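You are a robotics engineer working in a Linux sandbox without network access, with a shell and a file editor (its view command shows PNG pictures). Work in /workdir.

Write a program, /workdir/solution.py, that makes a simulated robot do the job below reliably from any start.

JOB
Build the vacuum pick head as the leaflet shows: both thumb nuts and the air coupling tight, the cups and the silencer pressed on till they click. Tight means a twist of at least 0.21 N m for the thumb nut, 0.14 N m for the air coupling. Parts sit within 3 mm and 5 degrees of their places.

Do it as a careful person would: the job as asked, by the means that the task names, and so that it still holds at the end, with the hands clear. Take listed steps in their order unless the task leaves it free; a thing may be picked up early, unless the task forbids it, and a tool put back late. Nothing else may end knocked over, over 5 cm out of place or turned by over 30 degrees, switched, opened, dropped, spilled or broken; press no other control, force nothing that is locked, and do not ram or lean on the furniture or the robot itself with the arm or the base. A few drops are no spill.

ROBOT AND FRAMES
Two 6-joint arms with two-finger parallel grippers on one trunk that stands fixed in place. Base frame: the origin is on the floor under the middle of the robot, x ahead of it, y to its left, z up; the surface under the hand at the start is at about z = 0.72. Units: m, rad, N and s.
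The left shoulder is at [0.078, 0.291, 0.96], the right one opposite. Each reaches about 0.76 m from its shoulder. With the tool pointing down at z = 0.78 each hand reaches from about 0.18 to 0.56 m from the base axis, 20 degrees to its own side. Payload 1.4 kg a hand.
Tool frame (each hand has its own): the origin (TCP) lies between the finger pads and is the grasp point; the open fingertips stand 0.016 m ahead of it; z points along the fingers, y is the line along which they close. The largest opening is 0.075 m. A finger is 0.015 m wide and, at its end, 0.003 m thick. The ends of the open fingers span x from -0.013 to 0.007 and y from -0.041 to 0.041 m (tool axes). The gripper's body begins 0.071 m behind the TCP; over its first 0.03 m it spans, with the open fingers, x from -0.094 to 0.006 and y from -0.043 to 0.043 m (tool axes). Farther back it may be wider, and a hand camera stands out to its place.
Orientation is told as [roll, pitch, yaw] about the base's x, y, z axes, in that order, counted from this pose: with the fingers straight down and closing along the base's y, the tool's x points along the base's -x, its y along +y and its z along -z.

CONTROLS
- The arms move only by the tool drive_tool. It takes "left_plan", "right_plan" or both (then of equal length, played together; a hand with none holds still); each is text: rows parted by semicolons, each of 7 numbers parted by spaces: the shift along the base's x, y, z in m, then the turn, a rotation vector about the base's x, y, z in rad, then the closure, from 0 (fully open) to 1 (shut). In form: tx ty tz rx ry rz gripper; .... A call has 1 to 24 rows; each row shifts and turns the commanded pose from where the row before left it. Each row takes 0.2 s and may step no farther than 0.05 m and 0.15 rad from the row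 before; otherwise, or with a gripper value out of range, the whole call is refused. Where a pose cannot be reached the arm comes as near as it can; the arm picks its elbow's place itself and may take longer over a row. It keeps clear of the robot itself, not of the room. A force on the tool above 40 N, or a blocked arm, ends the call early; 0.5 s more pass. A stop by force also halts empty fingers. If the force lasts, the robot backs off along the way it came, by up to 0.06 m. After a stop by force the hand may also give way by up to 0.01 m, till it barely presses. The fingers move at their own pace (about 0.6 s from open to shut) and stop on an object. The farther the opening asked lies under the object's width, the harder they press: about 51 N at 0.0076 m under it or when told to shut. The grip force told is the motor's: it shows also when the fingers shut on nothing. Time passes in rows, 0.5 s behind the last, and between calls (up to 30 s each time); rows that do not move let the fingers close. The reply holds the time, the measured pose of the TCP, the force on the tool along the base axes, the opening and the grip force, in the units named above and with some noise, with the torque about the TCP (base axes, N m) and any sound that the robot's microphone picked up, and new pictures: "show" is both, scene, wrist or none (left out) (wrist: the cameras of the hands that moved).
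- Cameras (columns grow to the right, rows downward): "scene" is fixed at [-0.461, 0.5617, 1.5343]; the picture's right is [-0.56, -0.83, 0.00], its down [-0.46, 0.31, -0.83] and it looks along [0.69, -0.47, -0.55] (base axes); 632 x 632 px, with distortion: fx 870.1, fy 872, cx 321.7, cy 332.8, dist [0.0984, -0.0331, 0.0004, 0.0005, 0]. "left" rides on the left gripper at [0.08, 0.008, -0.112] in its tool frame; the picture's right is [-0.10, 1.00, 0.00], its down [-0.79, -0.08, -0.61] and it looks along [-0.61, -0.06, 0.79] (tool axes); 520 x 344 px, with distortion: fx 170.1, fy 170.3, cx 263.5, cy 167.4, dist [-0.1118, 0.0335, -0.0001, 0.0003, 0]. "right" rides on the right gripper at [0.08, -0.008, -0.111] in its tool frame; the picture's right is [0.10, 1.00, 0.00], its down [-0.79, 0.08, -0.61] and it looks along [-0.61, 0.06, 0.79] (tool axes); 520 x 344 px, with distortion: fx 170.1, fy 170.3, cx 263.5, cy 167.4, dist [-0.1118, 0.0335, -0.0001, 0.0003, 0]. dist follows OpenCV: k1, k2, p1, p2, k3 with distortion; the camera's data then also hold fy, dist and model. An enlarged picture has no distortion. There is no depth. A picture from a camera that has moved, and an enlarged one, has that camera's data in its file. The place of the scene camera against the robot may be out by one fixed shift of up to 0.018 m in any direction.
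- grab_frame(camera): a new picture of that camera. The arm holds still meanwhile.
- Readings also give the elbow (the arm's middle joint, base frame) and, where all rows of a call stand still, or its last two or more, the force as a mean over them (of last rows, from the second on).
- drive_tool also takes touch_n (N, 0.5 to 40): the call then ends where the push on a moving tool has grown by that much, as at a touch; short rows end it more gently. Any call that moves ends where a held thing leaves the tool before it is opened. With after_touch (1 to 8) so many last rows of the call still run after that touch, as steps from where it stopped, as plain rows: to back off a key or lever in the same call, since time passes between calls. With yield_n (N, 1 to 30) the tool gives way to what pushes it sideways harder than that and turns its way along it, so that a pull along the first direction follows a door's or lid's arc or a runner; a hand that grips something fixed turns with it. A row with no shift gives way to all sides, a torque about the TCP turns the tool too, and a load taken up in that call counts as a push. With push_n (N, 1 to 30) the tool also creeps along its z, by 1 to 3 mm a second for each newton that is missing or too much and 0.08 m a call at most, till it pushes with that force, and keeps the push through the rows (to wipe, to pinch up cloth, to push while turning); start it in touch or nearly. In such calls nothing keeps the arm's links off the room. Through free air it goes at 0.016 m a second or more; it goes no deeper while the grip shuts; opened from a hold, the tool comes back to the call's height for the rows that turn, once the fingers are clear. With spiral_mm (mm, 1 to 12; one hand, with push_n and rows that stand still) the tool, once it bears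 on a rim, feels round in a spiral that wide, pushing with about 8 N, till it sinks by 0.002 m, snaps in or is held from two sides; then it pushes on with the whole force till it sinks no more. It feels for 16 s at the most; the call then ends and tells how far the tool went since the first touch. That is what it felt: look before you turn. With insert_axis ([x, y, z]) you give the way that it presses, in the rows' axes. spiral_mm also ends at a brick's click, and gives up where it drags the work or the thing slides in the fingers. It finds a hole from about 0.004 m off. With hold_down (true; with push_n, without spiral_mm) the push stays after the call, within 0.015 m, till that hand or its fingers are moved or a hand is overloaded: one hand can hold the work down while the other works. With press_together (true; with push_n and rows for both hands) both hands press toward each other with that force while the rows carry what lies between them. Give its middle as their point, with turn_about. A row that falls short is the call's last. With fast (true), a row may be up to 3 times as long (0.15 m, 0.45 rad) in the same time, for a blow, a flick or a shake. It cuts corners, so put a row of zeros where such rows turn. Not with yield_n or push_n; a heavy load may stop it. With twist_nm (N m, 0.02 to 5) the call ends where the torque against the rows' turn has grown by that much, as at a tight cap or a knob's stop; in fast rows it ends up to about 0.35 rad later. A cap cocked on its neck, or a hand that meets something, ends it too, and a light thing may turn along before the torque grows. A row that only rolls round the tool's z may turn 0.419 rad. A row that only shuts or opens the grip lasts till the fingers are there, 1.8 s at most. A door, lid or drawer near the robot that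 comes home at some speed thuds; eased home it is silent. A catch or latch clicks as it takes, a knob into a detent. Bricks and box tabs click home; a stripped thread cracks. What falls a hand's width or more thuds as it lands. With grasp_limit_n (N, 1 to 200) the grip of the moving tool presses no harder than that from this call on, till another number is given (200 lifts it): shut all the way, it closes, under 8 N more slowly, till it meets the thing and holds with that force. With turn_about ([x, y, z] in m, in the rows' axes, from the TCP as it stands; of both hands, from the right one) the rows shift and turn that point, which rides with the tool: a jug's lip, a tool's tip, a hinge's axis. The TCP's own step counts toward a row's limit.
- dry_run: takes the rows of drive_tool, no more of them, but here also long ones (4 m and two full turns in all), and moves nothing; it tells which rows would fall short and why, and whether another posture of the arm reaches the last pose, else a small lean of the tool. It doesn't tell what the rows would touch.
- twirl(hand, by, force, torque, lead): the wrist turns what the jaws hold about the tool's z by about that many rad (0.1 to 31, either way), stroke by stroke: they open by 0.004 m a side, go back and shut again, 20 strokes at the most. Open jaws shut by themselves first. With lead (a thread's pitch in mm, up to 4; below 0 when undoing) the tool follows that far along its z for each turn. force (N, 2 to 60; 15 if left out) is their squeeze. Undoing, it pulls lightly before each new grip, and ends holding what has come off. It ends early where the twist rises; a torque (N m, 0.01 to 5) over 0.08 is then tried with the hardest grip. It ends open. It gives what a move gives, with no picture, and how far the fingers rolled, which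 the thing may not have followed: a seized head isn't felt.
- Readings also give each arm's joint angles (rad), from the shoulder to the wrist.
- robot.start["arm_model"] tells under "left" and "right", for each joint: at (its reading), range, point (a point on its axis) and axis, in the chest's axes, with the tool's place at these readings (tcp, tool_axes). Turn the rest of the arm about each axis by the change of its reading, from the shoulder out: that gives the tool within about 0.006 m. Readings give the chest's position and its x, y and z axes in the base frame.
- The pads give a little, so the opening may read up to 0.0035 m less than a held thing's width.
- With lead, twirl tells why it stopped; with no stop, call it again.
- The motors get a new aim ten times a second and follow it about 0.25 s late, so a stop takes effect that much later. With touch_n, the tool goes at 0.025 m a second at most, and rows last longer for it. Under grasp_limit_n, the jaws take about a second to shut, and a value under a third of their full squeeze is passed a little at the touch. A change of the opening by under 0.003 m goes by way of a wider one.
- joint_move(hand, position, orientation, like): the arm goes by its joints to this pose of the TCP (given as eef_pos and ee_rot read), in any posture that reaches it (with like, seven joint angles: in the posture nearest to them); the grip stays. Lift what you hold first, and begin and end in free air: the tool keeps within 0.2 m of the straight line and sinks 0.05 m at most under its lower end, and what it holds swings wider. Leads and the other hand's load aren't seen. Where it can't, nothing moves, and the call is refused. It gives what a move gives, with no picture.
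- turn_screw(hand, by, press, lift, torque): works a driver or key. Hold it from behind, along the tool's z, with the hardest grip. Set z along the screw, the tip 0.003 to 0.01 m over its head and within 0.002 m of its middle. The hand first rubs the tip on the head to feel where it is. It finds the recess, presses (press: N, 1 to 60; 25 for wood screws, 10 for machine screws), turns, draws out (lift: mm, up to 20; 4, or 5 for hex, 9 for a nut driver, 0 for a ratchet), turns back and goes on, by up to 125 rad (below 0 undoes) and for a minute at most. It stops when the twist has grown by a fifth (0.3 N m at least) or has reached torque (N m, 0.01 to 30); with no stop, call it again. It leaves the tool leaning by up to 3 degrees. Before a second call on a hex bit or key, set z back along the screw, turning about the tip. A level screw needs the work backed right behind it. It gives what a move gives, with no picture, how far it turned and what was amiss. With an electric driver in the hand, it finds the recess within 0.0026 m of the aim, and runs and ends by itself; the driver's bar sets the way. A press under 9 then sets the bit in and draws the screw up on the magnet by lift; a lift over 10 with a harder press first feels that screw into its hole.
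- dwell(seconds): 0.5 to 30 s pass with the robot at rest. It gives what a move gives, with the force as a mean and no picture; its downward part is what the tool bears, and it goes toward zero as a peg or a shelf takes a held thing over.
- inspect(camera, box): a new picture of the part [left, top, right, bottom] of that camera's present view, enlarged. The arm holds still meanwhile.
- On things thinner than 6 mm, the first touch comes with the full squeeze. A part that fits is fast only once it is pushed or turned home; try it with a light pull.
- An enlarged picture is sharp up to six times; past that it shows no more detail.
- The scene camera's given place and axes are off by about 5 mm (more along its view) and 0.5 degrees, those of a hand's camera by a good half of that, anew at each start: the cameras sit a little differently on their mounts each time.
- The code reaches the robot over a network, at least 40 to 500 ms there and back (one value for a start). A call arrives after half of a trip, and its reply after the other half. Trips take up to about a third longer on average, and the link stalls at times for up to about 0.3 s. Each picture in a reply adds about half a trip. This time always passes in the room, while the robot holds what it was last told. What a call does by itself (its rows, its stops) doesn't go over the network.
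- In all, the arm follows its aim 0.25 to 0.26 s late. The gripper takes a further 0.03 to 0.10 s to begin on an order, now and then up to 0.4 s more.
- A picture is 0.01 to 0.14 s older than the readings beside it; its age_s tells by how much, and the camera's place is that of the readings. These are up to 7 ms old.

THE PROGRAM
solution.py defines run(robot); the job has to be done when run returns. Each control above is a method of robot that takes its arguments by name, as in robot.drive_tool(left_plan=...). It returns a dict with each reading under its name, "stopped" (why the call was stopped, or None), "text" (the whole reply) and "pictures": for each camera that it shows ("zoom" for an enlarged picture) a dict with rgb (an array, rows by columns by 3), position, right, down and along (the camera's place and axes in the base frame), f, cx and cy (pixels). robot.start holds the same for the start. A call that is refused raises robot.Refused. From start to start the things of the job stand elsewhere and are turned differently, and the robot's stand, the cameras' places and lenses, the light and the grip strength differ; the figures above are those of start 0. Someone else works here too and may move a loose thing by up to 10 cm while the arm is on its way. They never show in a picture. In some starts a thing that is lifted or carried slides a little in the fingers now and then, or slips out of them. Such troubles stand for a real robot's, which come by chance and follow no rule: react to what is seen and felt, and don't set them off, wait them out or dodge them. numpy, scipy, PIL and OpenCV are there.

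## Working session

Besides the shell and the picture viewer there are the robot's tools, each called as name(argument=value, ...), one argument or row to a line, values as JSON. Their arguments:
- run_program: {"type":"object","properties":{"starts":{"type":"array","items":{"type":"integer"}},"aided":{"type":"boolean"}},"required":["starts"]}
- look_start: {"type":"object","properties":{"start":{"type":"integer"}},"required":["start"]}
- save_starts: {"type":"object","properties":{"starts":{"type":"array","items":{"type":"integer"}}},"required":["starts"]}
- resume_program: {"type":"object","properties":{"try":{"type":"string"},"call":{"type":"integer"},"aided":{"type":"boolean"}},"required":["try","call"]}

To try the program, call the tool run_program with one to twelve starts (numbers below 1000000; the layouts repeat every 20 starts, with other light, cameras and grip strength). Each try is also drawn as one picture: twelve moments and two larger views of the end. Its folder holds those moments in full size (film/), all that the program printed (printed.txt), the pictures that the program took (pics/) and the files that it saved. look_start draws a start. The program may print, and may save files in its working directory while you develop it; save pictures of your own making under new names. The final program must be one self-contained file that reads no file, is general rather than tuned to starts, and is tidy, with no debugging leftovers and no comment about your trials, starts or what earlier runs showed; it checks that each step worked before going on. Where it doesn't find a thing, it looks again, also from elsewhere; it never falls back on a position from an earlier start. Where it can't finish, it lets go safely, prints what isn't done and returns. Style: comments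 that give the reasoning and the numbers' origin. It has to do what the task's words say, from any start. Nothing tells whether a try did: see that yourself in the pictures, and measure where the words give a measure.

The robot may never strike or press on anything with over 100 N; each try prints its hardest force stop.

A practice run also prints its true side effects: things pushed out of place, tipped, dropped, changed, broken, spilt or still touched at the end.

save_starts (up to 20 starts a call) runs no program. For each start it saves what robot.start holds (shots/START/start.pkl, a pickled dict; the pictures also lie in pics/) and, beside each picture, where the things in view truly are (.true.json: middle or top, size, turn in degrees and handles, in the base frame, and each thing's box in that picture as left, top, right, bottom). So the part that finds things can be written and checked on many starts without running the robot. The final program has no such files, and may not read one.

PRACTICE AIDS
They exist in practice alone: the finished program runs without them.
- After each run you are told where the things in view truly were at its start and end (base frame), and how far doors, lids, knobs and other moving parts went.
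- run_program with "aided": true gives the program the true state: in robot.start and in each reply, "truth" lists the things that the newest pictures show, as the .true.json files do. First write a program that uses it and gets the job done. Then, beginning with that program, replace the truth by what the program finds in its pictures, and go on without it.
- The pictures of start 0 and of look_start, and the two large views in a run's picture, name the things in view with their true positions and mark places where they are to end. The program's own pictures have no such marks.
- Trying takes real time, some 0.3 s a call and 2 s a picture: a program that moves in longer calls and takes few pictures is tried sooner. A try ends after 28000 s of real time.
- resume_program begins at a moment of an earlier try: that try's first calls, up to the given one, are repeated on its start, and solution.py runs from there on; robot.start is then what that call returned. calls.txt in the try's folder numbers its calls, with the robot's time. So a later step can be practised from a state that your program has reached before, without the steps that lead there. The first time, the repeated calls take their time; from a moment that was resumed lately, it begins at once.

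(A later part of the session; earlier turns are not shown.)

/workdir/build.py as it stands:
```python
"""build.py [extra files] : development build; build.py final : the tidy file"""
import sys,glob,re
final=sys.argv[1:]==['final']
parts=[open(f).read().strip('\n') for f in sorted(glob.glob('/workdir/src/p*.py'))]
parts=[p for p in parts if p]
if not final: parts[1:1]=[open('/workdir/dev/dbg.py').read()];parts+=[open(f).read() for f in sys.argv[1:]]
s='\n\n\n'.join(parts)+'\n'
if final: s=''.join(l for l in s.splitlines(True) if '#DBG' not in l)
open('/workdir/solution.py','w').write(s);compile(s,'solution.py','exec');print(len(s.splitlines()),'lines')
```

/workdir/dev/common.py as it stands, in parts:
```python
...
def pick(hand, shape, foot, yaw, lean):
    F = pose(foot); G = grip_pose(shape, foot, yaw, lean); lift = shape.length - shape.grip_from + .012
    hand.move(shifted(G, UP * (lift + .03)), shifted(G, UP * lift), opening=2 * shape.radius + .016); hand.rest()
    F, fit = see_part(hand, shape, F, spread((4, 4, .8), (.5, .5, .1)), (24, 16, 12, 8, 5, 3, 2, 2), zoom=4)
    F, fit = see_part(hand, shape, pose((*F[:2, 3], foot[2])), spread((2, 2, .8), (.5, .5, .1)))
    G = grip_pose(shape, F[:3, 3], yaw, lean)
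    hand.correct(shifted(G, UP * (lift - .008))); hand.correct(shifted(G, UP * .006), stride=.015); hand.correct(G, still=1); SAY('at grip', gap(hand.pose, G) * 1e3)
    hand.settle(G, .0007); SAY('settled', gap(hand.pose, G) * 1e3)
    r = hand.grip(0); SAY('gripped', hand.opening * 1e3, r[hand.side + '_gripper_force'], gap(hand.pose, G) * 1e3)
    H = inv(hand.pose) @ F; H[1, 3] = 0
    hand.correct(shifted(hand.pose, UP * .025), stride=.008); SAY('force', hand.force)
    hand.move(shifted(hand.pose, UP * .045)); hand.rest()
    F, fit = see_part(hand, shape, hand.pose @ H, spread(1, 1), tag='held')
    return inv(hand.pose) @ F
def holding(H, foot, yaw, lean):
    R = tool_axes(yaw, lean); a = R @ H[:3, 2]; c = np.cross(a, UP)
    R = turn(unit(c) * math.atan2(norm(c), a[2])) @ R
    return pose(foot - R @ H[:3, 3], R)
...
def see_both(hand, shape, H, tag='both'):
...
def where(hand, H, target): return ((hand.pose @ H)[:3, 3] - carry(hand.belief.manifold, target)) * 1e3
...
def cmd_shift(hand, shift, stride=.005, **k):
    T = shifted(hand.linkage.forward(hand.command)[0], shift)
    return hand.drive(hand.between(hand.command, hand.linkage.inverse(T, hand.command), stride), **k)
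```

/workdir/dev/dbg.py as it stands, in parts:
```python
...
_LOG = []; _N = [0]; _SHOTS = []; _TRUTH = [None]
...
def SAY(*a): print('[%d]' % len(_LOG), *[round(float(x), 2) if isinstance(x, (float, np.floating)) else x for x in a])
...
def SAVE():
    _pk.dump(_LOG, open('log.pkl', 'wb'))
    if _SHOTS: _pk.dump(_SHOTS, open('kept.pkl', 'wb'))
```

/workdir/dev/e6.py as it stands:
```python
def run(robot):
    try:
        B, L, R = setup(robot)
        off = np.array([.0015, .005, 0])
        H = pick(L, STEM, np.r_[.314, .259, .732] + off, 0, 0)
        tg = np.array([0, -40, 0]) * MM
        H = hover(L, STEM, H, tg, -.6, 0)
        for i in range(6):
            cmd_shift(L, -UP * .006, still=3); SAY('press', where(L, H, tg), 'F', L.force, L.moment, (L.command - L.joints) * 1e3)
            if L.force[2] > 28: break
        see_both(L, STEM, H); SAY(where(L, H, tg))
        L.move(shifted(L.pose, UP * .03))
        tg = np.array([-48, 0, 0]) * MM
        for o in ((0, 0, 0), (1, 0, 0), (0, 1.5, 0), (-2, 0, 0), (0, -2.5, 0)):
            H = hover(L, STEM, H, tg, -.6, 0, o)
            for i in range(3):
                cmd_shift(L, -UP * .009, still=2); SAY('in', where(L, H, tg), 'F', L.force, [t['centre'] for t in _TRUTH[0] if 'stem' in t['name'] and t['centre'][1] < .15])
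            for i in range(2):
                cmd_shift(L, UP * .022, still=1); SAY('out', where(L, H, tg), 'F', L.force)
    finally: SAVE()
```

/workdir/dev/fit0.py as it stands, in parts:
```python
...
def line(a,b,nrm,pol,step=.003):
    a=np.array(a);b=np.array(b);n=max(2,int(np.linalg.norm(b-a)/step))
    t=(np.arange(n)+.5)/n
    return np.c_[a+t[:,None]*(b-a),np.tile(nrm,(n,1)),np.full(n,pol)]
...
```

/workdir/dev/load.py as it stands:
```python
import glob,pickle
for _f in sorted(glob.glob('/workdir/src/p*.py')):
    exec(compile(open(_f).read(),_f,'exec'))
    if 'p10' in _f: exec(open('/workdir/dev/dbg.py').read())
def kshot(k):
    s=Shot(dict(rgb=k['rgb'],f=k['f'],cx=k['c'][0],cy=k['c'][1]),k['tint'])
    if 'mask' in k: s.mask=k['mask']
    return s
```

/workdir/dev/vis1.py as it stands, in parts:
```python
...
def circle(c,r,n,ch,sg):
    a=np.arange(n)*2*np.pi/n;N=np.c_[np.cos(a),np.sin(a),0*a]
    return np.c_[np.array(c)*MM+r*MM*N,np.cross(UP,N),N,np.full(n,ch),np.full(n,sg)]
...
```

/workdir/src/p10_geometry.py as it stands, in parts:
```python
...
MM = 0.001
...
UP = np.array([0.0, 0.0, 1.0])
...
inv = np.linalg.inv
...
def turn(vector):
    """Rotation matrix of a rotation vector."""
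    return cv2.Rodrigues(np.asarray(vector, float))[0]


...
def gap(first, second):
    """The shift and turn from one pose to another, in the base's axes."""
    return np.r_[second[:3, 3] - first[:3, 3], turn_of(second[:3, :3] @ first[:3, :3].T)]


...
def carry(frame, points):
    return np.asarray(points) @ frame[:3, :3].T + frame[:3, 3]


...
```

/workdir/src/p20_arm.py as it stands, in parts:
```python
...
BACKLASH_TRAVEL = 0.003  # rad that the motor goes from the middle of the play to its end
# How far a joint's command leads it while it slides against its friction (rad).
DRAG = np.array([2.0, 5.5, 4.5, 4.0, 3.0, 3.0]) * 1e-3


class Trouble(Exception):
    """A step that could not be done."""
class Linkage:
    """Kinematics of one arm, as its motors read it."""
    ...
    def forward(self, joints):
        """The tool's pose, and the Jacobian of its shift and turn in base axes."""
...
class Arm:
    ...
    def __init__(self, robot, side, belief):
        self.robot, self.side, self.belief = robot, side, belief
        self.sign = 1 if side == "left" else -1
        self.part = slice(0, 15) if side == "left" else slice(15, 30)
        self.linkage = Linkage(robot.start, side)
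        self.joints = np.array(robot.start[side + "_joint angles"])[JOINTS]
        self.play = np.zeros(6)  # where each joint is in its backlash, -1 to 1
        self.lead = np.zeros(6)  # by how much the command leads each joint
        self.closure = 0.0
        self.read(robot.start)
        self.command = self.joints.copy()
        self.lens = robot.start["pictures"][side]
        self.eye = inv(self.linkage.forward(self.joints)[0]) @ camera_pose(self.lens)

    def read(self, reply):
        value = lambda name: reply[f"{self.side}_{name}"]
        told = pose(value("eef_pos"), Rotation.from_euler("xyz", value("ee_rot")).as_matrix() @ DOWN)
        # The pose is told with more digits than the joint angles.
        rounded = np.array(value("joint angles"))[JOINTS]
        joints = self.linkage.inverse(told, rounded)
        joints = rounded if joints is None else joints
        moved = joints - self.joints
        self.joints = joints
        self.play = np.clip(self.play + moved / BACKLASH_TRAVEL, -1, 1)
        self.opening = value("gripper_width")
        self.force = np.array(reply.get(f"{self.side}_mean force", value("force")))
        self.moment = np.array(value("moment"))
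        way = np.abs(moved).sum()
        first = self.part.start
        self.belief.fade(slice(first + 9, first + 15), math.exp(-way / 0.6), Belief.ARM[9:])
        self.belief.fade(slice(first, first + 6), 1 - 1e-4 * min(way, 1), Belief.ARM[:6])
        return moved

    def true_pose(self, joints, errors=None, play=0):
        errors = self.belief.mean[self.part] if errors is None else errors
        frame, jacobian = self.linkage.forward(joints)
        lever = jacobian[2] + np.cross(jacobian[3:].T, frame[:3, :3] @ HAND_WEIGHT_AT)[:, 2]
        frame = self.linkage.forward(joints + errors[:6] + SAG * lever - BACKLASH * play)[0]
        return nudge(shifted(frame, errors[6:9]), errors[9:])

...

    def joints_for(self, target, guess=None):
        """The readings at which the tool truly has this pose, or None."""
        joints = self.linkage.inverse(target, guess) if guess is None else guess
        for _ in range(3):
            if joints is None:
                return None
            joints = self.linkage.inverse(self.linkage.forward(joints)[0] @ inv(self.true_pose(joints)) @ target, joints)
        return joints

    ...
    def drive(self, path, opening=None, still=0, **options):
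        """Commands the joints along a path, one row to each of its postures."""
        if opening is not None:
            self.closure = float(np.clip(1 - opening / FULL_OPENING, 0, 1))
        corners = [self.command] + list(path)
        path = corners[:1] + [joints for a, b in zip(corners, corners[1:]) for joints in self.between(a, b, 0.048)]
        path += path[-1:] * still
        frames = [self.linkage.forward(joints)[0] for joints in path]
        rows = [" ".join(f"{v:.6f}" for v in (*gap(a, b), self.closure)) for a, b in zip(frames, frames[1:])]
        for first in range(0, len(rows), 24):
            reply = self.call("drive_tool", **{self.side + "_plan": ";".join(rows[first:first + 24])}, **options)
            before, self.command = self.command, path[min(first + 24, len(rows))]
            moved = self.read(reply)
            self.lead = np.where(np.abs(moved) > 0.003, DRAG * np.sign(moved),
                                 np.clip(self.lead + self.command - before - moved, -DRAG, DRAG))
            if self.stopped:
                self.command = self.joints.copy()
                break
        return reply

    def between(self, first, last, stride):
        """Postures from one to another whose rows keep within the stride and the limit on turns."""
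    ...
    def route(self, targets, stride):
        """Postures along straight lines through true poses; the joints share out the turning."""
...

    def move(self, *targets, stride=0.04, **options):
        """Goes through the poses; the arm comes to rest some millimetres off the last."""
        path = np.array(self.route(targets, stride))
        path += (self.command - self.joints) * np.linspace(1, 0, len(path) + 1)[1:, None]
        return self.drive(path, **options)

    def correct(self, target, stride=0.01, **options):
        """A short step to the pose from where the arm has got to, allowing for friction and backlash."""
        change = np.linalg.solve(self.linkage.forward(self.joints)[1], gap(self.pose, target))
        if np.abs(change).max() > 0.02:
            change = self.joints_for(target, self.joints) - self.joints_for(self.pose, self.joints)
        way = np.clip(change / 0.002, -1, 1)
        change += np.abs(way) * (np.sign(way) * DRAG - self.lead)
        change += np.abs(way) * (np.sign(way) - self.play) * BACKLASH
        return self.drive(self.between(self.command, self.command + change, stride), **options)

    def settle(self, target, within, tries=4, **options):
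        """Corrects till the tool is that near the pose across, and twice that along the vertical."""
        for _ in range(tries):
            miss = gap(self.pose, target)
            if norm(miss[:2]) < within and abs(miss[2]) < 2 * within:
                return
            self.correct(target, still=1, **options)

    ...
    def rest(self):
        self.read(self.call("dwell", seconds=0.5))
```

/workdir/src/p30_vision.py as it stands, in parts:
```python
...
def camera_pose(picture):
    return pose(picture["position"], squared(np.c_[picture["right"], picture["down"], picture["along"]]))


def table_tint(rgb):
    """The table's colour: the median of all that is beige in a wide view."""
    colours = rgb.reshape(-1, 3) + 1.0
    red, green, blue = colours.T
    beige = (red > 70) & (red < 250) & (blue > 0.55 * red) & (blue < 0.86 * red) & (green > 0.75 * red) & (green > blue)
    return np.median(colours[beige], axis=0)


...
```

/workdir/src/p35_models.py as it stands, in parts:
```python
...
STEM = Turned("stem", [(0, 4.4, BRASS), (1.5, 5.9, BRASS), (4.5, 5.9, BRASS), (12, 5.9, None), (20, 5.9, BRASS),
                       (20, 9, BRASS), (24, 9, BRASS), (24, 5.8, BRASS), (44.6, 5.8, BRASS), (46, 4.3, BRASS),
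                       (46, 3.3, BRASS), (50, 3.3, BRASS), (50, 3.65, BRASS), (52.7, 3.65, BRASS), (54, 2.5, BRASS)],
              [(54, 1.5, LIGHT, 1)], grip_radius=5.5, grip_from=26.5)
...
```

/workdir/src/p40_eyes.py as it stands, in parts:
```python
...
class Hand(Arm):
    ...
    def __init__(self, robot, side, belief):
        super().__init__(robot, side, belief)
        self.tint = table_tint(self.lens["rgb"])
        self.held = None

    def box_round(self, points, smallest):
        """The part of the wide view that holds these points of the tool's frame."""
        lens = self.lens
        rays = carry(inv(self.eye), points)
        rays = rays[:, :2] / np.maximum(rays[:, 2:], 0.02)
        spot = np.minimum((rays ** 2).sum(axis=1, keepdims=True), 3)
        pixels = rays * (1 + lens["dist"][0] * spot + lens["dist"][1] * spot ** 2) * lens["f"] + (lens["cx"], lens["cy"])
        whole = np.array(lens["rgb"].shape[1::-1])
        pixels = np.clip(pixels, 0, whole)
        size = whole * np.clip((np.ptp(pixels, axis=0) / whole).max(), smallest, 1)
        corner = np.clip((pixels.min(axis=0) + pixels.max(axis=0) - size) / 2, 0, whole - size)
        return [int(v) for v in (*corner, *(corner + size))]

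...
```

run_program(
  starts=[0,7],
  aided=true,
)

```text
start 0: the program ran to its end; ended at 130 s after 97 calls; force stops 0; side effects: none; picture: runs/011_start0/film.png
truly, at the start (base frame, m): vacuum manifold middle [0.42, -0.013, 0.749], turned -92.0 degrees; brass stem middle [0.325, 0.308, 0.759], turned -103.0 degrees; brass stem middle [0.314, 0.259, 0.759], turned -103.0 degrees; brass stem middle [0.392, 0.293, 0.759], turned 161.0 degrees; brass stem middle [0.362, 0.248, 0.759], turned -103.0 degrees; brass stem middle [0.433, 0.273, 0.759], turned 150.0 degrees; brass stem middle [0.411, 0.236, 0.759], turned -103.0 degrees; keeper plate middle [0.294, -0.051, 0.74], turned -95.0 degrees; suction cup middle [0.377, -0.239, 0.744], turned -90.0 degrees; suction cup middle [0.377, -0.289, 0.744], turned -90.0 degrees; suction cup middle [0.427, -0.239, 0.744], turned -90.0 degrees; suction cup middle [0.427, -0.289, 0.744], turned -90.0 degrees; suction cup middle [0.477, -0.239, 0.744], turned -90.0 degrees; suction cup middle [0.47, -0.28, 0.744], turned -123.0 degrees; thumb nut middle [0.527, -0.239, 0.739], turned -90.0 degrees; thumb nut middle [0.527, -0.289, 0.739], turned -90.0 degrees
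truly, at the end (base frame, m): vacuum manifold middle [0.42, -0.013, 0.749], turned -92.0 degrees; brass stem middle [0.325, 0.308, 0.759], turned -103.0 degrees; brass stem middle [0.314, 0.259, 0.759], turned -103.0 degrees; brass stem middle [0.392, 0.293, 0.759], turned 161.0 degrees; brass stem middle [0.362, 0.248, 0.759], turned -103.0 degrees; brass stem middle [0.433, 0.273, 0.759], turned 150.0 degrees; brass stem middle [0.411, 0.236, 0.759], turned -103.0 degrees; keeper plate middle [0.294, -0.051, 0.74], turned -95.0 degrees; suction cup middle [0.377, -0.239, 0.744], turned -90.0 degrees; suction cup middle [0.377, -0.289, 0.744], turned -90.0 degrees; suction cup middle [0.427, -0.239, 0.744], turned -90.0 degrees; suction cup middle [0.427, -0.289, 0.744], turned -90.0 degrees; suction cup middle [0.477, -0.239, 0.744], turned -90.0 degrees; suction cup middle [0.47, -0.28, 0.744], turned -123.0 degrees; thumb nut middle [0.527, -0.239, 0.739], turned -90.0 degrees; thumb nut middle [0.527, -0.289, 0.739], turned -90.0 degrees

start 7: the program ran to its end; ended at 125 s after 97 calls; force stops 0; side effects: none; picture: runs/011_start7/film.png
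truly, at the start (base frame, m): vacuum manifold middle [0.529, 0.012, 0.749], turned 83.0 degrees; brass stem middle [0.381, 0.261, 0.759], turned -88.0 degrees; brass stem middle [0.383, 0.211, 0.759], turned -88.0 degrees; brass stem middle [0.431, 0.263, 0.759], turned -88.0 degrees; brass stem middle [0.433, 0.213, 0.759], turned -88.0 degrees; brass stem middle [0.481, 0.265, 0.759], turned -88.0 degrees; brass stem middle [0.483, 0.215, 0.759], turned -88.0 degrees; keeper plate middle [0.419, 0.02, 0.74], turned -93.0 degrees; suction cup middle [0.486, -0.227, 0.744], turned -104.0 degrees; suction cup middle [0.474, -0.276, 0.744], turned -104.0 degrees; suction cup middle [0.534, -0.239, 0.744], turned -104.0 degrees; suction cup middle [0.522, -0.288, 0.744], turned -104.0 degrees; suction cup middle [0.583, -0.252, 0.744], turned -104.0 degrees; suction cup middle [0.57, -0.3, 0.744], turned -104.0 degrees; thumb nut middle [0.631, -0.264, 0.739], turned -104.0 degrees; thumb nut middle [0.619, -0.312, 0.739], turned -104.0 degrees
truly, at the end (base frame, m): vacuum manifold middle [0.529, 0.012, 0.749], turned 83.0 degrees; brass stem middle [0.381, 0.261, 0.759], turned -88.0 degrees; brass stem middle [0.383, 0.211, 0.759], turned -88.0 degrees; brass stem middle [0.431, 0.263, 0.759], turned -88.0 degrees; brass stem middle [0.433, 0.213, 0.759], turned -88.0 degrees; brass stem middle [0.481, 0.265, 0.759], turned -88.0 degrees; brass stem middle [0.483, 0.215, 0.759], turned -88.0 degrees; keeper plate middle [0.419, 0.02, 0.74], turned -93.0 degrees; suction cup middle [0.486, -0.227, 0.744], turned -104.0 degrees; suction cup middle [0.474, -0.276, 0.744], turned -104.0 degrees; suction cup middle [0.534, -0.239, 0.744], turned -104.0 degrees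; suction cup middle [0.522, -0.288, 0.744], turned -104.0 degrees; suction cup middle [0.583, -0.252, 0.744], turned -104.0 degrees; suction cup middle [0.57, -0.3, 0.744], turned -104.0 degrees; thumb nut middle [0.631, -0.264, 0.739], turned -104.0 degrees; thumb nut middle [0.619, -0.312, 0.739], turned -104.0 degrees
```

```bash
cd /workdir; cat > dev/plot.py <<'E'
import numpy as np,cv2
def panel(series,w=600,h=260,title='',yr=None):
    im=np.full((h,w,3),255,np.uint8);X=np.concatenate([s[0] for s in series]);Y=np.concatenate([s[1] for s in series])
    lo,hi=yr or (Y.min(),Y.max());hi+=1e-9
    f=lambda x,y:(int(10+(x-X.min())/(np.ptp(X)+1e-9)*(w-20)),int(h-10-(y-lo)/(hi-lo)*(h-30)))
    if lo<0<hi: cv2.line(im,f(X.min(),0),f(X.max(),0),(200,200,200))
    for (x,y),c in zip(series,[(200,0,0),(0,0,220),(0,150,0),(0,130,230),(150,0,150),(100,100,100)]):
        P=[f(a,b) for a,b in zip(x,y)];cv2.polylines(im,[np.array(P)],False,c,1,cv2.LINE_AA)
        for p in P: cv2.circle(im,p,2,c,-1)
    cv2.putText(im,'%s y %.3g..%.3g x %.3g..%.3g'%(title,lo,hi,X.min(),X.max()),(5,14),0,.45,(0,0,0),1);cv2.rectangle(im,(0,0),(w-1,h-1),(0,0,0));return im
def grid(P,c):
    P=P+[0*P[0]]*(-len(P)%c);cv2.imwrite('/workdir/view/o.jpg',np.vstack([np.hstack(P[i:i+c]) for i in range(0,len(P),c)]))
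E
cat > /tmp/m.py <<'E'
import sys,pickle;sys.path.insert(0,'dev');from plot import *
np.set_printoptions(suppress=True,precision=1,linewidth=170)
P=[]
for st in(0,7):
    L=[l for l in pickle.load(open(f'runs/011_start{st}/log.pkl','rb')) if l['side']=='left'][2:]
    C=np.array([l['cmd'] for l in L])*1e3;Q=np.array([l['q'] for l in L])*1e3
    for j in range(6): P.append(panel([(np.arange(53),C[:53,j]-C[0,j]),(np.arange(53),Q[:53,j]-C[0,j])],480,240,title='%d j%d'%(st,j+1),yr=(-25,35)))
    for k,n in enumerate((1,4,12)):
        s=slice(53+14*k,min(53+14*k+14,len(L)));d=np.diff(C,axis=0,prepend=C[:1])[s];ld=(C-Q)[s]
        print(st,n,' | '.join('%+.1f~%.1f %+.1f~%.1f'%tuple(f(ld[sg*d[:,j]>8,j]) for sg in(1,-1) for f in(np.mean,np.std)) for j in range(6)))
grid(P,3)
E
python3 /tmp/m.py
```

```text
0 1 +3.5~1.5 -1.7~0.9 | +8.6~3.0 -8.3~3.9 | -0.9~6.3 -1.6~11.8 | +4.6~6.5 -1.1~6.4 | +6.1~1.2 -4.0~3.5 | +1.1~1.3 -4.4~1.5
0 4 +2.1~1.1 -1.2~1.4 | +5.4~4.7 -9.8~3.9 | +2.0~6.2 +3.0~4.4 | +5.0~4.9 -4.7~1.9 | +5.3~2.4 -4.3~2.7 | +3.6~2.0 -4.0~2.4
0 12 +4.0~0.5 -2.3~1.2 | -4.2~6.1 -17.8~7.5 | +7.3~11.1 +5.5~7.0 | +4.6~3.0 -5.0~8.0 | +9.0~3.2 -0.7~2.9 | +3.9~2.0 -3.0~2.1
7 1 +1.9~1.4 -3.6~1.5 | +2.0~3.8 -16.0~1.2 | +7.1~3.9 +6.0~7.1 | -2.2~4.1 -5.0~5.3 | +6.9~0.4 -4.1~1.9 | +0.7~2.3 -2.9~1.4
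7 4 +1.4~1.6 -3.6~1.4 | +0.5~2.7 -7.8~3.5 | +6.4~11.1 +10.3~6.7 | -2.2~3.5 -6.7~5.0 | +2.5~2.6 -6.1~1.3 | +2.0~1.3 -3.9~1.2
7 12 +1.1~0.5 -4.0~1.4 | -3.2~4.6 -19.4~4.1 | +11.3~10.4 +8.5~6.2 | -0.8~5.9 -7.1~5.6 | +3.2~1.4 -1.7~2.2 | +4.3~2.9 -4.9~2.4
```

View /workdir/view/o.jpg

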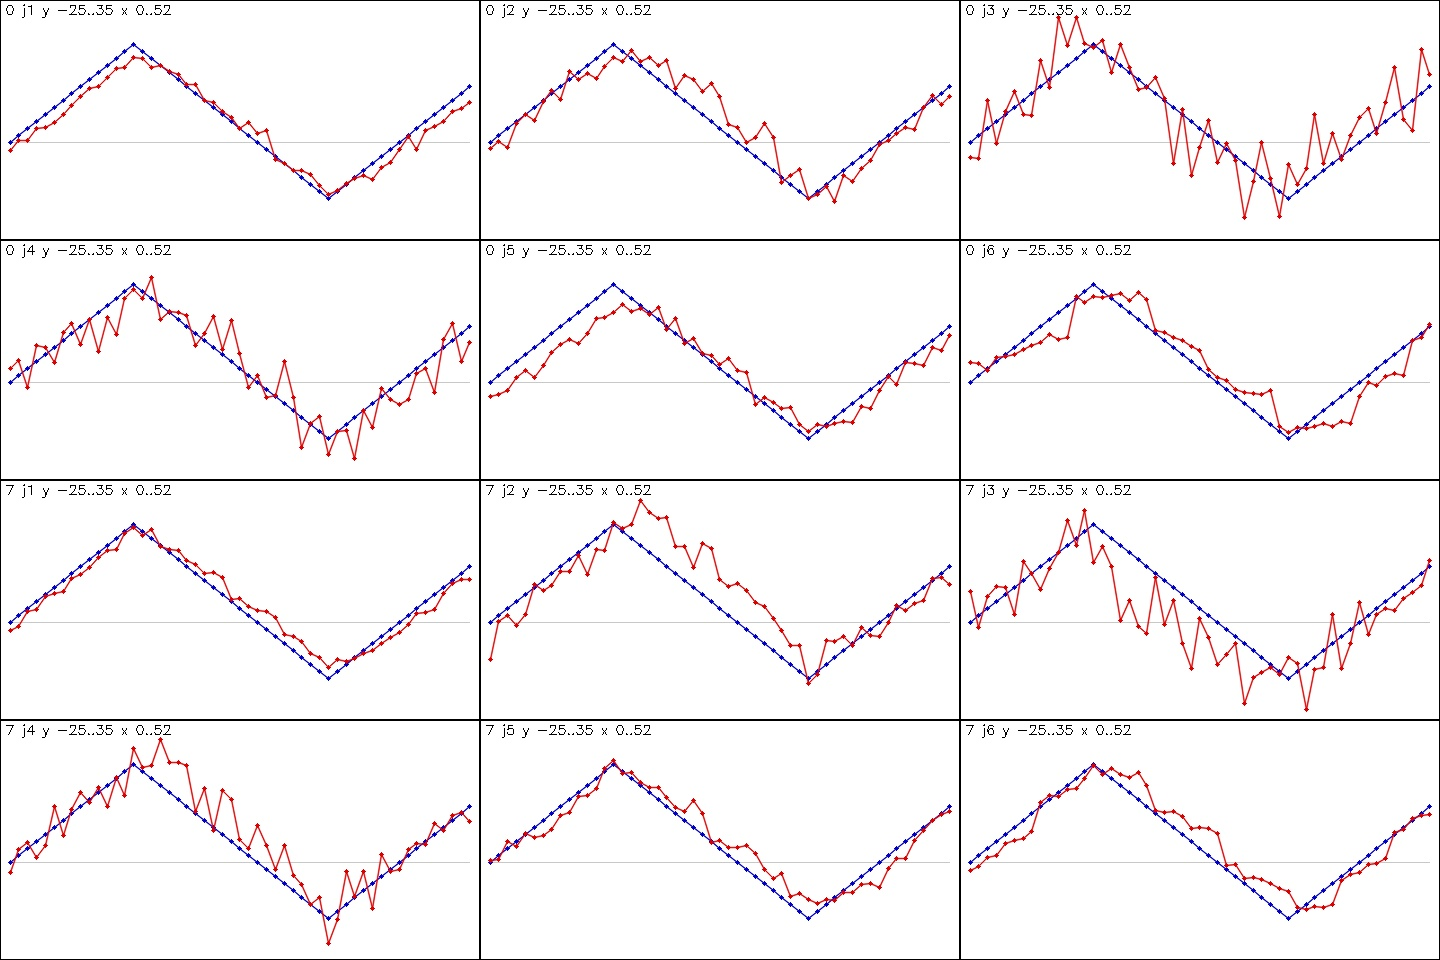

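```bash
cd /workdir; cat > /tmp/m.py <<'E'
exec(open('/workdir/dev/load.py').read())
import sys;sys.path.insert(0,'dev');from plot import *
P=[]
for st in(0,7):
    K=Linkage(pickle.load(open(f'shots/{st}/start.pkl','rb')),'left')
    L=[l for l in pickle.load(open(f'runs/011_start{st}/log.pkl','rb')) if l['side']=='left'][2:]
    E=np.array([gap(K.forward(l['cmd'])[0],K.forward(l['q'])[0]) for l in L])*1e3
    R=turn(UP*.69);E[:,:3]=E[:,:3]@R.T;E[:,3:]=E[:,3:]@R.T
    n=np.arange(len(E))
    for j in range(3):P.append(panel([(n,E[:,j])],600,220,title='%d '%st+'rtz'[j],yr=(-6,6)))
    P.append(panel([(n,E[:,3])],600,220,title='rot r',yr=(-12,12)));P.append(panel([(n,E[:,4])],600,220,title='rot t',yr=(-12,12)));P.append(panel([(n,E[:,5])],600,220,title='rot z',yr=(-12,12)))
    print(np.diff(E[:53],axis=0).std(0)/2**.5)
grid(P,3)
E
python3 /tmp/m.py
```

```text
[0.64 0.44 1.14 1.84 2.9  2.15]
[0.63 0.4  0.94 1.57 3.38 1.93]
```

View /workdir/view/o.jpg

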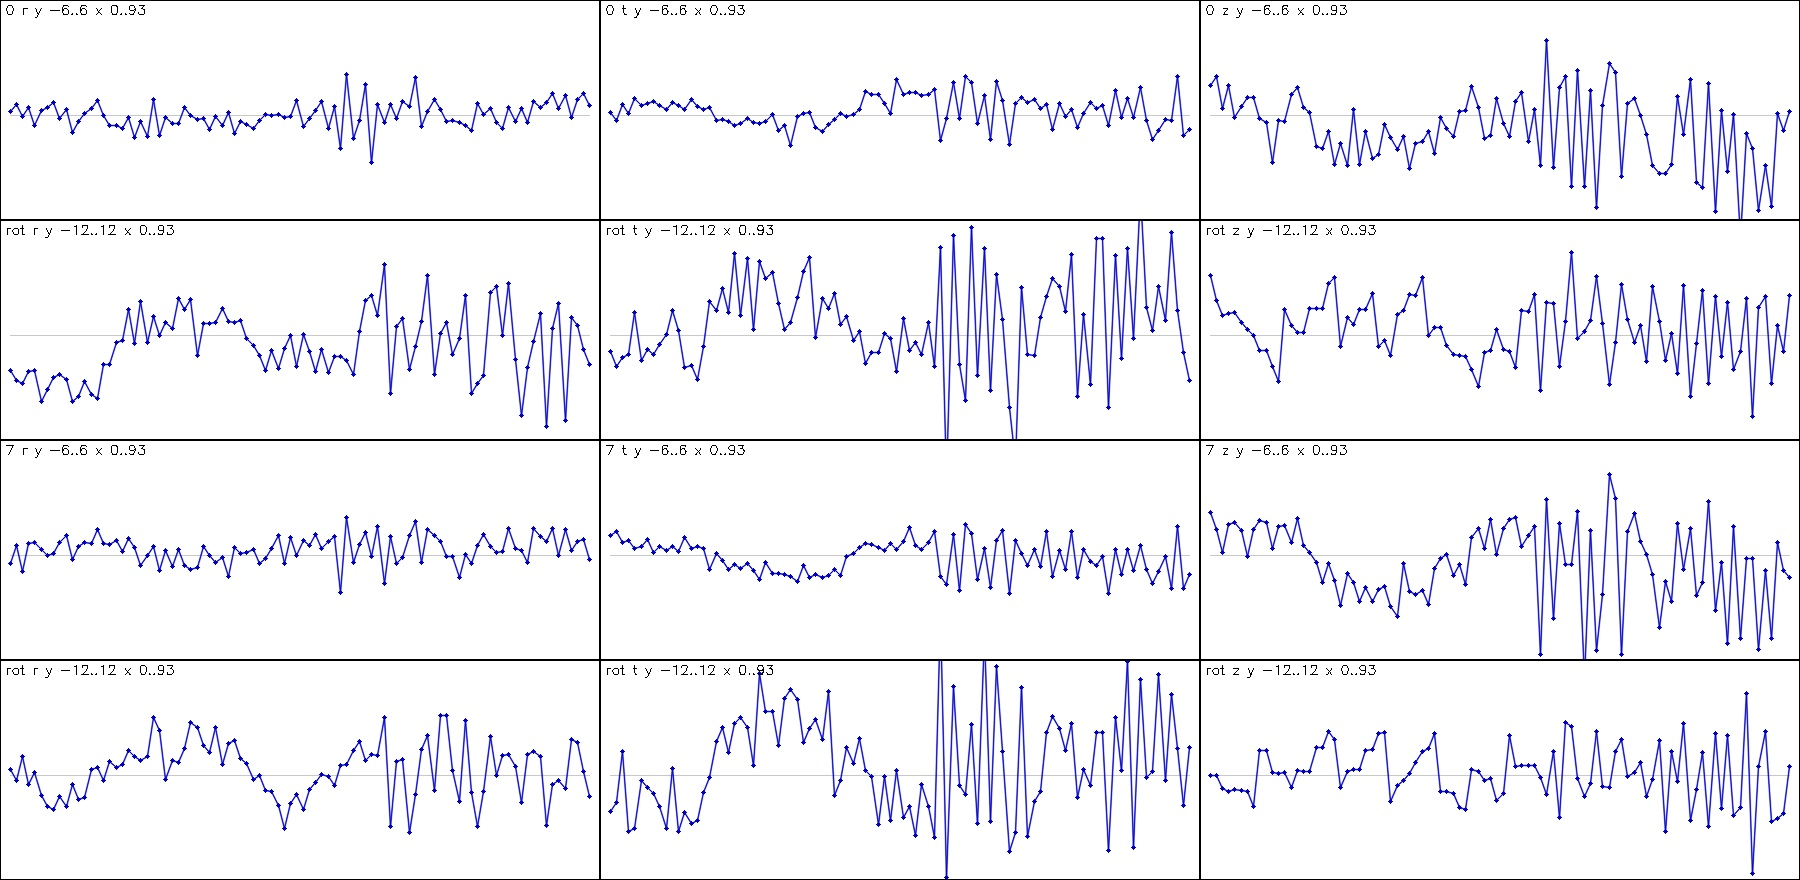

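```bash
cd /workdir && python3 - <<'E'
p='/workdir/src/p20_arm.py';s=open(p).read()
s=s.replace('''# How far a joint's command leads it while it slides against its friction (rad).
DRAG = np.array([2.0, 5.5, 4.5, 4.0, 3.0, 3.0]) * 1e-3
''','')
s=s.replace('''            before, self.command = self.command, path[min(first + 24, len(rows))]
            moved = self.read(reply)
            self.lead = np.where(np.abs(moved) > 0.003, DRAG * np.sign(moved),
                                 np.clip(self.lead + self.command - before - moved, -DRAG, DRAG))
''','''            self.command = path[min(first + 24, len(rows))]
            self.read(reply)
''')
s=s.replace('''        moved = joints - self.joints
''','''        moved = joints - self.joints
''').replace("Belief.ARM[:6])\n        return moved\n","Belief.ARM[:6])\n")
a=s.index("    def move(self");b=s.index("    def settle")
s=s[:a]+'''    def move(self, *targets, stride=0.04, **options):
        """Goes through the poses; the arm comes to rest some millimetres off the last."""
        path = np.array(self.route(targets, stride))
        path += (self.command - self.joints) * np.linspace(1, 0, len(path) + 1)[1:, None]
        reply = self.drive(path, **options)
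        self.lead = 0.7 * (self.command - self.joints)
        return reply

    def correct(self, target, stride=0.01, **options):
        """A short step to the pose, with the command leading by what the joints have trailed so far.

        Every move ends with a fresh scatter of about 0.6 mm, so the lead is a running mean.
        """
        joints = self.joints_for(target, self.joints, self.play)
        if joints is None:
            raise Trouble(f"the {self.side} hand cannot reach {target[:3, 3].round(3)}")
        reply = self.drive(self.between(self.command, joints + self.lead, stride), **options)
        self.lead += 0.45 * (self.command - self.joints - self.lead)
        return reply

'''+s[b:]
s=s.replace("def joints_for(self, target, guess=None):","def joints_for(self, target, guess=None, play=0):").replace("inv(self.true_pose(joints)) @ target","inv(self.true_pose(joints, play=play)) @ target")
open(p,'w').write(s)
p='/workdir/dev/e6.py';s=open(p).read()
a=s.index("        tg = np.array([0, -40");b=s.index("        tg = np.array([-48")
s=s[:a]+s[b:]
s=s.replace("((0, 0, 0), (1, 0, 0), (0, 1.5, 0), (-2, 0, 0), (0, -2.5, 0))","((-3.5,0,0),(0,-3,0),(-2, 0, 0), (0, 2, 0), (0, 0, 0))").replace("cmd_shift(L, -UP * .009","cmd_shift(L, -UP * .012").replace("UP * .022","UP * .025")
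open(p,'w').write(s)
E
cat >> dev/dbg.py <<'E'
class _P(_pk.Pickler):
    def persistent_id(self, o):
        if type(o).__name__ == 'Robot': return 'robot'
        if isinstance(o, (type, Turned)):
            for k, v in globals().items():
                if v is o and k[0] != '_': return k
def CHECK(tag, state):
    with open('check_%s.pkl' % tag, 'wb') as f: _P(f).dump((len(_LOG), state))
    SAY('checkpoint', tag)
def RESTORE(robot, blob):
    import io, base64, zlib
    u = _pk.Unpickler(io.BytesIO(zlib.decompress(base64.b64decode(blob)))); u.persistent_load = lambda k: robot if k == 'robot' else globals()[k]
    n, state = u.load(); _LOG.extend([None] * n); return state
E
python3 - <<'E'
p='/workdir/build.py';s=open(p).read()
s=s.replace("parts+=[open(f).read() for f in sys.argv[1:]]","parts+=[open(f).read() if f.endswith('.py') else '_BLOB=%r'%base64.b64encode(zlib.compress(open(f,'rb').read())) for f in sys.argv[1:]]").replace("import sys,glob,re","import sys,glob,re,base64,zlib")
open(p,'w').write(s)
p='/workdir/dev/e6.py';s=open(p).read()
s=s.replace("        off = np","        CHECK('setup', (B, L, R))\n        off = np")
open(p,'w').write(s)
p='/workdir/src/p20_arm.py';s=open(p).read()
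s=s.replace('''        self.lens = robot.start["pictures"][side]
        self.eye = inv(self.linkage.forward(self.joints)[0]) @ camera_pose(self.lens)
''','')
open(p,'w').write(s)
p='/workdir/src/p40_eyes.py';s=open(p).read()
s=s.replace('''        self.tint = table_tint(self.lens["rgb"])
''','''        picture = robot.start["pictures"][side]
        self.lens = {key: picture[key] for key in ("f", "cx", "cy", "dist")}
        self.view = np.array(picture["rgb"].shape[1::-1])
        self.eye = inv(self.linkage.forward(self.joints)[0]) @ camera_pose(picture)
        self.tint = table_tint(picture["rgb"])
''').replace('''        whole = np.array(lens["rgb"].shape[1::-1])
''','''        whole = self.view
''')
open(p,'w').write(s)
E
python3 build.py dev/common.py dev/e6.py
```

```text
876 lines
```

run_program(
  starts=[0],
  aided=true,
)

```text
start 0: the program ran to its end; ended at 189 s after 145 calls; force stops 0; side effects: stem is still touched; picture: runs/012_start0/film.png
truly, at the start (base frame, m): vacuum manifold middle [0.42, -0.013, 0.749], turned -92.0 degrees; brass stem middle [0.325, 0.308, 0.759], turned -103.0 degrees; brass stem middle [0.314, 0.259, 0.759], turned -103.0 degrees; brass stem middle [0.392, 0.293, 0.759], turned 161.0 degrees; brass stem middle [0.362, 0.248, 0.759], turned -103.0 degrees; brass stem middle [0.433, 0.273, 0.759], turned 150.0 degrees; brass stem middle [0.411, 0.236, 0.759], turned -103.0 degrees; keeper plate middle [0.294, -0.051, 0.74], turned -95.0 degrees; suction cup middle [0.377, -0.239, 0.744], turned -90.0 degrees; suction cup middle [0.377, -0.289, 0.744], turned -90.0 degrees; suction cup middle [0.427, -0.239, 0.744], turned -90.0 degrees; suction cup middle [0.427, -0.289, 0.744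], turned -90.0 degrees; suction cup middle [0.477, -0.239, 0.744], turned -90.0 degrees; suction cup middle [0.47, -0.28, 0.744], turned -123.0 degrees; thumb nut middle [0.527, -0.239, 0.739], turned -90.0 degrees; thumb nut middle [0.527, -0.289, 0.739], turned -90.0 degrees
truly, at the end (base frame, m): vacuum manifold middle [0.42, -0.013, 0.749], turned -92.0 degrees; brass stem middle [0.325, 0.308, 0.759], turned -103.0 degrees; brass stem middle [0.446, 0.034, 0.794], turned -138.0 degrees; brass stem middle [0.392, 0.293, 0.759], turned 161.0 degrees; brass stem middle [0.362, 0.248, 0.759], turned -103.0 degrees; brass stem middle [0.433, 0.273, 0.759], turned 150.0 degrees; brass stem middle [0.411, 0.236, 0.759], turned -103.0 degrees; keeper plate middle [0.294, -0.051, 0.74], turned -95.0 degrees; suction cup middle [0.377, -0.239, 0.744], turned -90.0 degrees; suction cup middle [0.377, -0.289, 0.744], turned -90.0 degrees; suction cup middle [0.427, -0.239, 0.744], turned -90.0 degrees; suction cup middle [0.427, -0.289, 0.744], turned -90.0 degrees; suction cup middle [0.477, -0.239, 0.744], turned -90.0 degrees; suction cup middle [0.47, -0.28, 0.744], turned -123.0 degrees; thumb nut middle [0.527, -0.239, 0.739], turned -90.0 degrees; thumb nut middle [0.527, -0.289, 0.739], turned -90.0 degrees
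1.69] F [ 7.8  -5.22  9.09] [[0.444, 0.033, 0.781]]
[79] in [-2.49 -1.07 -2.27] F [ 7.75 -4.9  13.13] [[0.444, 0.033, 0.781]]
[80] out [-2.35 -1.08 -1.36] F [-0.9  0.2  1.8]
[81] out [-4.25  0.28  9.41] F [-1.   0.2 -1.6]
[84] both 220/0.94 47/0.84 [-0.46  0.35 -0.18 -1.18  2.32  0.63] [ 0.09  0.   -0.06  0.06 -0.06]
[88] both 205/0.89 53/0.95 [-0.    0.13 -0.14 -1.41  1.5  -0.91] [-0.07  0.05 -0.08  0.02  0.14]
[92] hover [ 0.69 -3.8   1.84] F [10.1 -5.7 -1.9]
[93] in [ 0.53 -3.55 -1.56] F [ 3.83 -3.21  4.83] [[0.448, 0.032, 0.781]]
[94] in [ 0.52 -3.46 -1.86] F [ 9.21 -6.24  9.03] [[0.448, 0.032, 0.781]]
[95] in [ 0.35 -3.42 -2.54] F [ 7.57 -5.79 12.07] [[0.448, 0.032, 0.781]]
[96] out [ 0.52 -3.32 -1.04] F [-2.1  1.  -0.7]
[97] out [-0.11 -2.82 11.75] F [ 2.3 -1.2 -0.5]
[100] both 228/0.94 49/0.88 [ 0.5  -0.5  -0.03 -1.79  1.78 -1.5 ] [ 0.04 -0.03 -0.06  0.03  0.04]
[104] both 202/0.89 51/0.91 [ 0.18 -0.17  0.02 -1.67  1.9   0.  ] [-0.04  0.01 -0.09 -0.01  0.13]
[108] hover [-2.91  0.76  0.61] F [-1.9  0.7 -0.5]
[109] in [-1.31 -0.39 -1.63] F [ 3.61 -2.55  3.06] [[0.445, 0.034, 0.781]]
[110] in [-1.34 -0.22 -2.13] F [ 7.19 -4.71  8.78] [[0.445, 0.034, 0.781]]
[111] in [-1.14 -0.47 -2.62] F [ 7.78 -5.74 11.94] [[0.445, 0.034, 0.781]]
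[112] out [-0.78 -0.07 -1.62] F [ 1.5 -2.1  2.4]
[113] out [-2.52  0.9  11.25] F [-0.5 -1.1 -2.4]
[116] both 224/0.94 48/0.86 [-0.11  0.03 -0.18 -0.86  1.4  -1.19] [ 0.14 -0.02 -0.07  0.01 -0.11]
[120] both 208/0.93 54/0.96 [ 0.13  0.15 -0.15 -0.48  0.34  0.96] [-0.08 -0.03 -0.08 -0.09  0.19]
[124] hover [-0.86  2.86  0.64] F [ 1.9 -1.7 -1.2]
[125] in [-0.3   2.4  -1.75] F [ 4.51 -3.04  3.87] [[0.446, 0.037, 0.781]]
[126] in [-0.31  2.52 -2.23] F [ 8.7  -6.52  8.35] [[0.446, 0.037, 0.781]]
[127] in [-0.4   2.53 -2.91] F [ 7.09 -4.92 12.08] [[0.446, 0.037, 0.781]]
[128] out [-0.31  2.56 -1.52] F [0.  0.7 1.2]
[129] out [-2.49  4.04 10.16] F [-1.1 -0.3 -0.5]
[132] both 225/0.93 49/0.88 [ 0.27 -0.46 -0.13 -1.53  1.22 -1.46] [ 0.14  0.02 -0.06  0.07 -0.1 ]
[136] both 207/0.92 54/0.96 [-0.21  0.15 -0.15 -0.9   0.81 -0.31] [-0.08 -0.02 -0.07 -0.02  0.13]
[140] hover [-0.76  0.06 -1.15] F [-4.1  4.5 -0.5]
[141] in [-0.19 -0.51 -8.11] F [ 0.19  0.23 -0.06] [[0.447, 0.034, 0.774]]
[142] in [  0.77  -1.19 -17.52] F [-1.23  0.86  0.6 ] [[0.447, 0.034, 0.765]]
[143] in [  0.52  -1.25 -22.01] F [ 2.58 -1.29  4.69] [[0.447, 0.034, 0.761]]
[144] out [  0.07  -0.79 -11.89] F [-1.6  0.5 -1.4]
[145] out [-0.65 -0.16 11.53] F [ 1.2 -1.1 -0.9]
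```

```bash
cd /workdir; cat > dev/steps.py <<'E'
import sys;exec(open('/workdir/dev/load.py').read())
L=pickle.load(open(sys.argv[1]+'/log.pkl','rb'));a,b=int(sys.argv[2]),int(sys.argv[3]);st=int(sys.argv[1].split('start')[1].strip('/'))%20
np.set_printoptions(precision=1,formatter={'float':lambda x:'%6.1f'%x})
K={s:Linkage(pickle.load(open(f'/workdir/shots/{st}/start.pkl','rb')),s) for s in('left','right')}
for i in range(a-1,b):
    l=L[i];s=l['side']
    if l['name']=='inspect':continue
    nx=next((m for m in L[i+1:] if m['side']==s),None)
    if nx is None:break
    r=l['reply'];C=K[s].forward(nx['cmd'])[0];M=K[s].forward(nx['q'])[0]
    print(i+1,s[0],l['name'][:5],str(l['args']).count(';')+1,'cmd',C[:3,3]*1e3,'meas-cmd',gap(C,M)*1e3,'F',np.array(r[s+'_force']))
E
python3 dev/steps.py runs/012_start0 98 108;python3 dev/steps.py runs/012_start0 114 124; python3 dev/steps.py runs/012_start0 130 143
```

```text
98 l drive 4 cmd [ 444.7   37.9  811.5] meas-cmd [   0.6   -0.5    2.2   -2.2   -3.3    3.7] F [  -5.4    2.8   -1.2]
99 l dwell 1 cmd [ 444.7   37.9  811.5] meas-cmd [   0.4   -0.3    2.5   -3.1   -2.7    3.7] F [  -0.7    0.1    0.0]
101 l drive 2 cmd [ 444.3   38.6  803.0] meas-cmd [  -0.7   -0.4    1.3   -1.7   -4.0    3.1] F [  -7.2    5.4   -0.3]
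102 l drive 2 cmd [ 444.7   38.4  799.1] meas-cmd [   0.2   -0.5    1.5    0.9   -1.3   -0.9] F [  -4.9    3.0   -0.9]
103 l dwell 1 cmd [ 444.7   38.4  799.1] meas-cmd [   0.4   -0.7    1.7   -0.3   -2.9   -0.9] F [  -1.9    1.3   -1.2]
105 l drive 2 cmd [ 444.6   38.5  799.3] meas-cmd [   0.5   -0.8    1.4    1.0   -1.0   -2.5] F [  -1.3    0.9    0.0]
106 l drive 2 cmd [ 444.3   38.7  799.3] meas-cmd [  -0.7   -0.2   -1.4    3.5    2.0    0.8] F [   1.2   -0.6   -0.4]
107 l drive 2 cmd [ 444.8   38.5  800.6] meas-cmd [  -1.2    0.3   -2.5    6.3    5.5    0.3] F [  -0.2    0.6   -0.9]
108 l drive 2 cmd [ 445.3   38.3  801.8] meas-cmd [  -1.3    0.5   -3.4    7.8    7.2    0.1] F [  -1.9    0.7   -0.5]
114 l drive 4 cmd [ 446.2   39.6  811.8] meas-cmd [   1.0   -2.8    2.3   -4.5   -7.4    2.4] F [   4.8   -4.2    1.0]
115 l dwell 1 cmd [ 446.2   39.6  811.8] meas-cmd [   0.9   -2.4    2.3   -4.2   -5.2    2.4] F [   1.7   -1.0    1.6]
117 l drive 2 cmd [ 446.0   42.3  803.1] meas-cmd [   0.1   -1.4    3.2   -0.3   -2.9    4.5] F [  -0.3    0.6   -0.2]
118 l drive 2 cmd [ 446.3   42.1  798.4] meas-cmd [  -0.0   -1.2    4.2    2.2    0.2    6.2] F [  -1.2   -0.4   -0.1]
119 l dwell 1 cmd [ 446.3   42.1  798.4] meas-cmd [  -0.0   -1.2    4.2    2.2    0.2    6.2] F [  -1.1    0.7    0.5]
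121 l drive 2 cmd [ 446.6   41.9  797.6] meas-cmd [  -1.7    0.2   -1.4    5.6    7.2    0.1] F [  -6.9    4.1    0.2]
122 l drive 2 cmd [ 447.4   41.0  799.6] meas-cmd [   0.1   -0.6    0.1   -0.3    1.9   -1.7] F [   1.8   -1.7   -0.4]
123 l drive 2 cmd [ 447.1   41.0  800.1] meas-cmd [   0.5   -0.6   -0.9   -1.0    1.5   -3.8] F [   0.6   -1.0   -0.3]
124 l drive 2 cmd [ 446.7   41.0  800.8] meas-cmd [  -0.8   -0.2   -2.4    2.4    5.6   -0.7] F [   1.9   -1.7   -1.2]
130 l drive 4 cmd [ 446.2   37.7  811.8] meas-cmd [   0.9    0.3    3.8   -6.8   -6.2    1.2] F [  -3.5    2.4    0.3]
131 l dwell 1 cmd [ 446.2   37.7  811.8] meas-cmd [   0.8    0.5    4.1   -5.7   -4.6    1.2] F [   0.2   -0.9    0.3]
133 l drive 2 cmd [ 444.9   36.9  802.2] meas-cmd [   0.5    0.7    3.0   -1.8   -1.5    1.3] F [   7.5   -3.6    0.8]
134 l drive 2 cmd [ 444.7   36.1  798.0] meas-cmd [   0.9    1.2    5.0   -0.6    0.1    2.8] F [  -0.9    1.0    0.2]
135 l dwell 1 cmd [ 444.7   36.1  798.0] meas-cmd [   0.9    1.2    5.0   -0.6    0.1    2.8] F [  -0.7    0.3    0.9]
137 l drive 2 cmd [ 444.6   35.9  797.0] meas-cmd [   1.0    1.2    3.3    1.2    3.1    3.7] F [   1.3    0.9   -0.3]
138 l drive 2 cmd [ 444.5   35.7  797.2] meas-cmd [   1.1    1.4    3.1    2.8    5.3    4.5] F [   0.3   -0.4   -0.1]
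139 l drive 2 cmd [ 444.4   35.5  797.5] meas-cmd [   0.5    1.7   -2.1    3.5    3.0    5.2] F [  -6.7    4.1   -0.3]
140 l drive 2 cmd [ 444.7   35.4  799.9] meas-cmd [   0.1    1.4   -3.2    4.3    3.9    0.9] F [  -4.1    4.5   -0.5]
141 l drive 5 cmd [ 444.7   35.4  787.9] meas-cmd [   0.5    1.0    1.8   -0.7   -1.1    1.9] F [   0.0    0.2   -0.6]
142 l drive 5 cmd [ 444.7   35.4  775.9] meas-cmd [   1.4    0.3    4.4   -1.9   -2.7    1.9] F [   0.1    0.7    0.1]
143 l drive 5 cmd [ 444.7   35.4  763.9] meas-cmd [   1.1    0.2   11.9   -2.5   -3.5    1.9] F [   3.4   -0.9    2.9]
```

```bash
cd /workdir; grep -n checkpoint runs/012_start0/printed.txt; cat > dev/e8.py <<'E'
def run(robot):
    try:
        B, L, R = RESTORE(robot, _BLOB)
        off = np.array([.0015, .005, 0])
        H = pick(L, STEM, np.r_[.314, .259, .732] + off, 0, 0)
        tg = np.array([-48, 0, 0]) * MM
        for o, sp in (((-2, 0, 0), 3), ((0, 3, 0), 4), ((2, -2, 0), 6), ((1.2, 1.2, 0), 2)):
            at = lambda z: holding(H, carry(B.manifold, tg) + UP * z + np.array(o) * MM, -.6, 0)
            L.move(at(.05), at(.014)); L.rest(); H = see_both(L, STEM, H)
            L.correct(at(.006)); L.correct(at(-.003), stride=.003); SAY('touch', where(L, H, tg), L.force)
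            r = L.drive([], still=2, push_n=10, spiral_mm=sp); SAY('spiral', where(L, H, tg), 'F', L.force, r['clock'], [t['centre'] for t in _TRUTH[0] if 'stem' in t['name'] and t['centre'][1] < .15])
            L.drive([], still=2); SAY('still', where(L, H, tg), 'F', L.force)
            L.command = L.joints.copy()
            for i in range(2):
                cmd_shift(L, UP * .02, still=1); SAY('out', where(L, H, tg), 'F', L.force, gap(L.linkage.forward(L.command)[0], L.linkage.forward(L.joints)[0]) * 1e3)
            L.command = L.joints.copy()
    finally: SAVE()
E
python3 build.py dev/common.py runs/012_start0/check_setup.pkl dev/e8.py
```

```text
6:[49] checkpoint setup
882 lines
```

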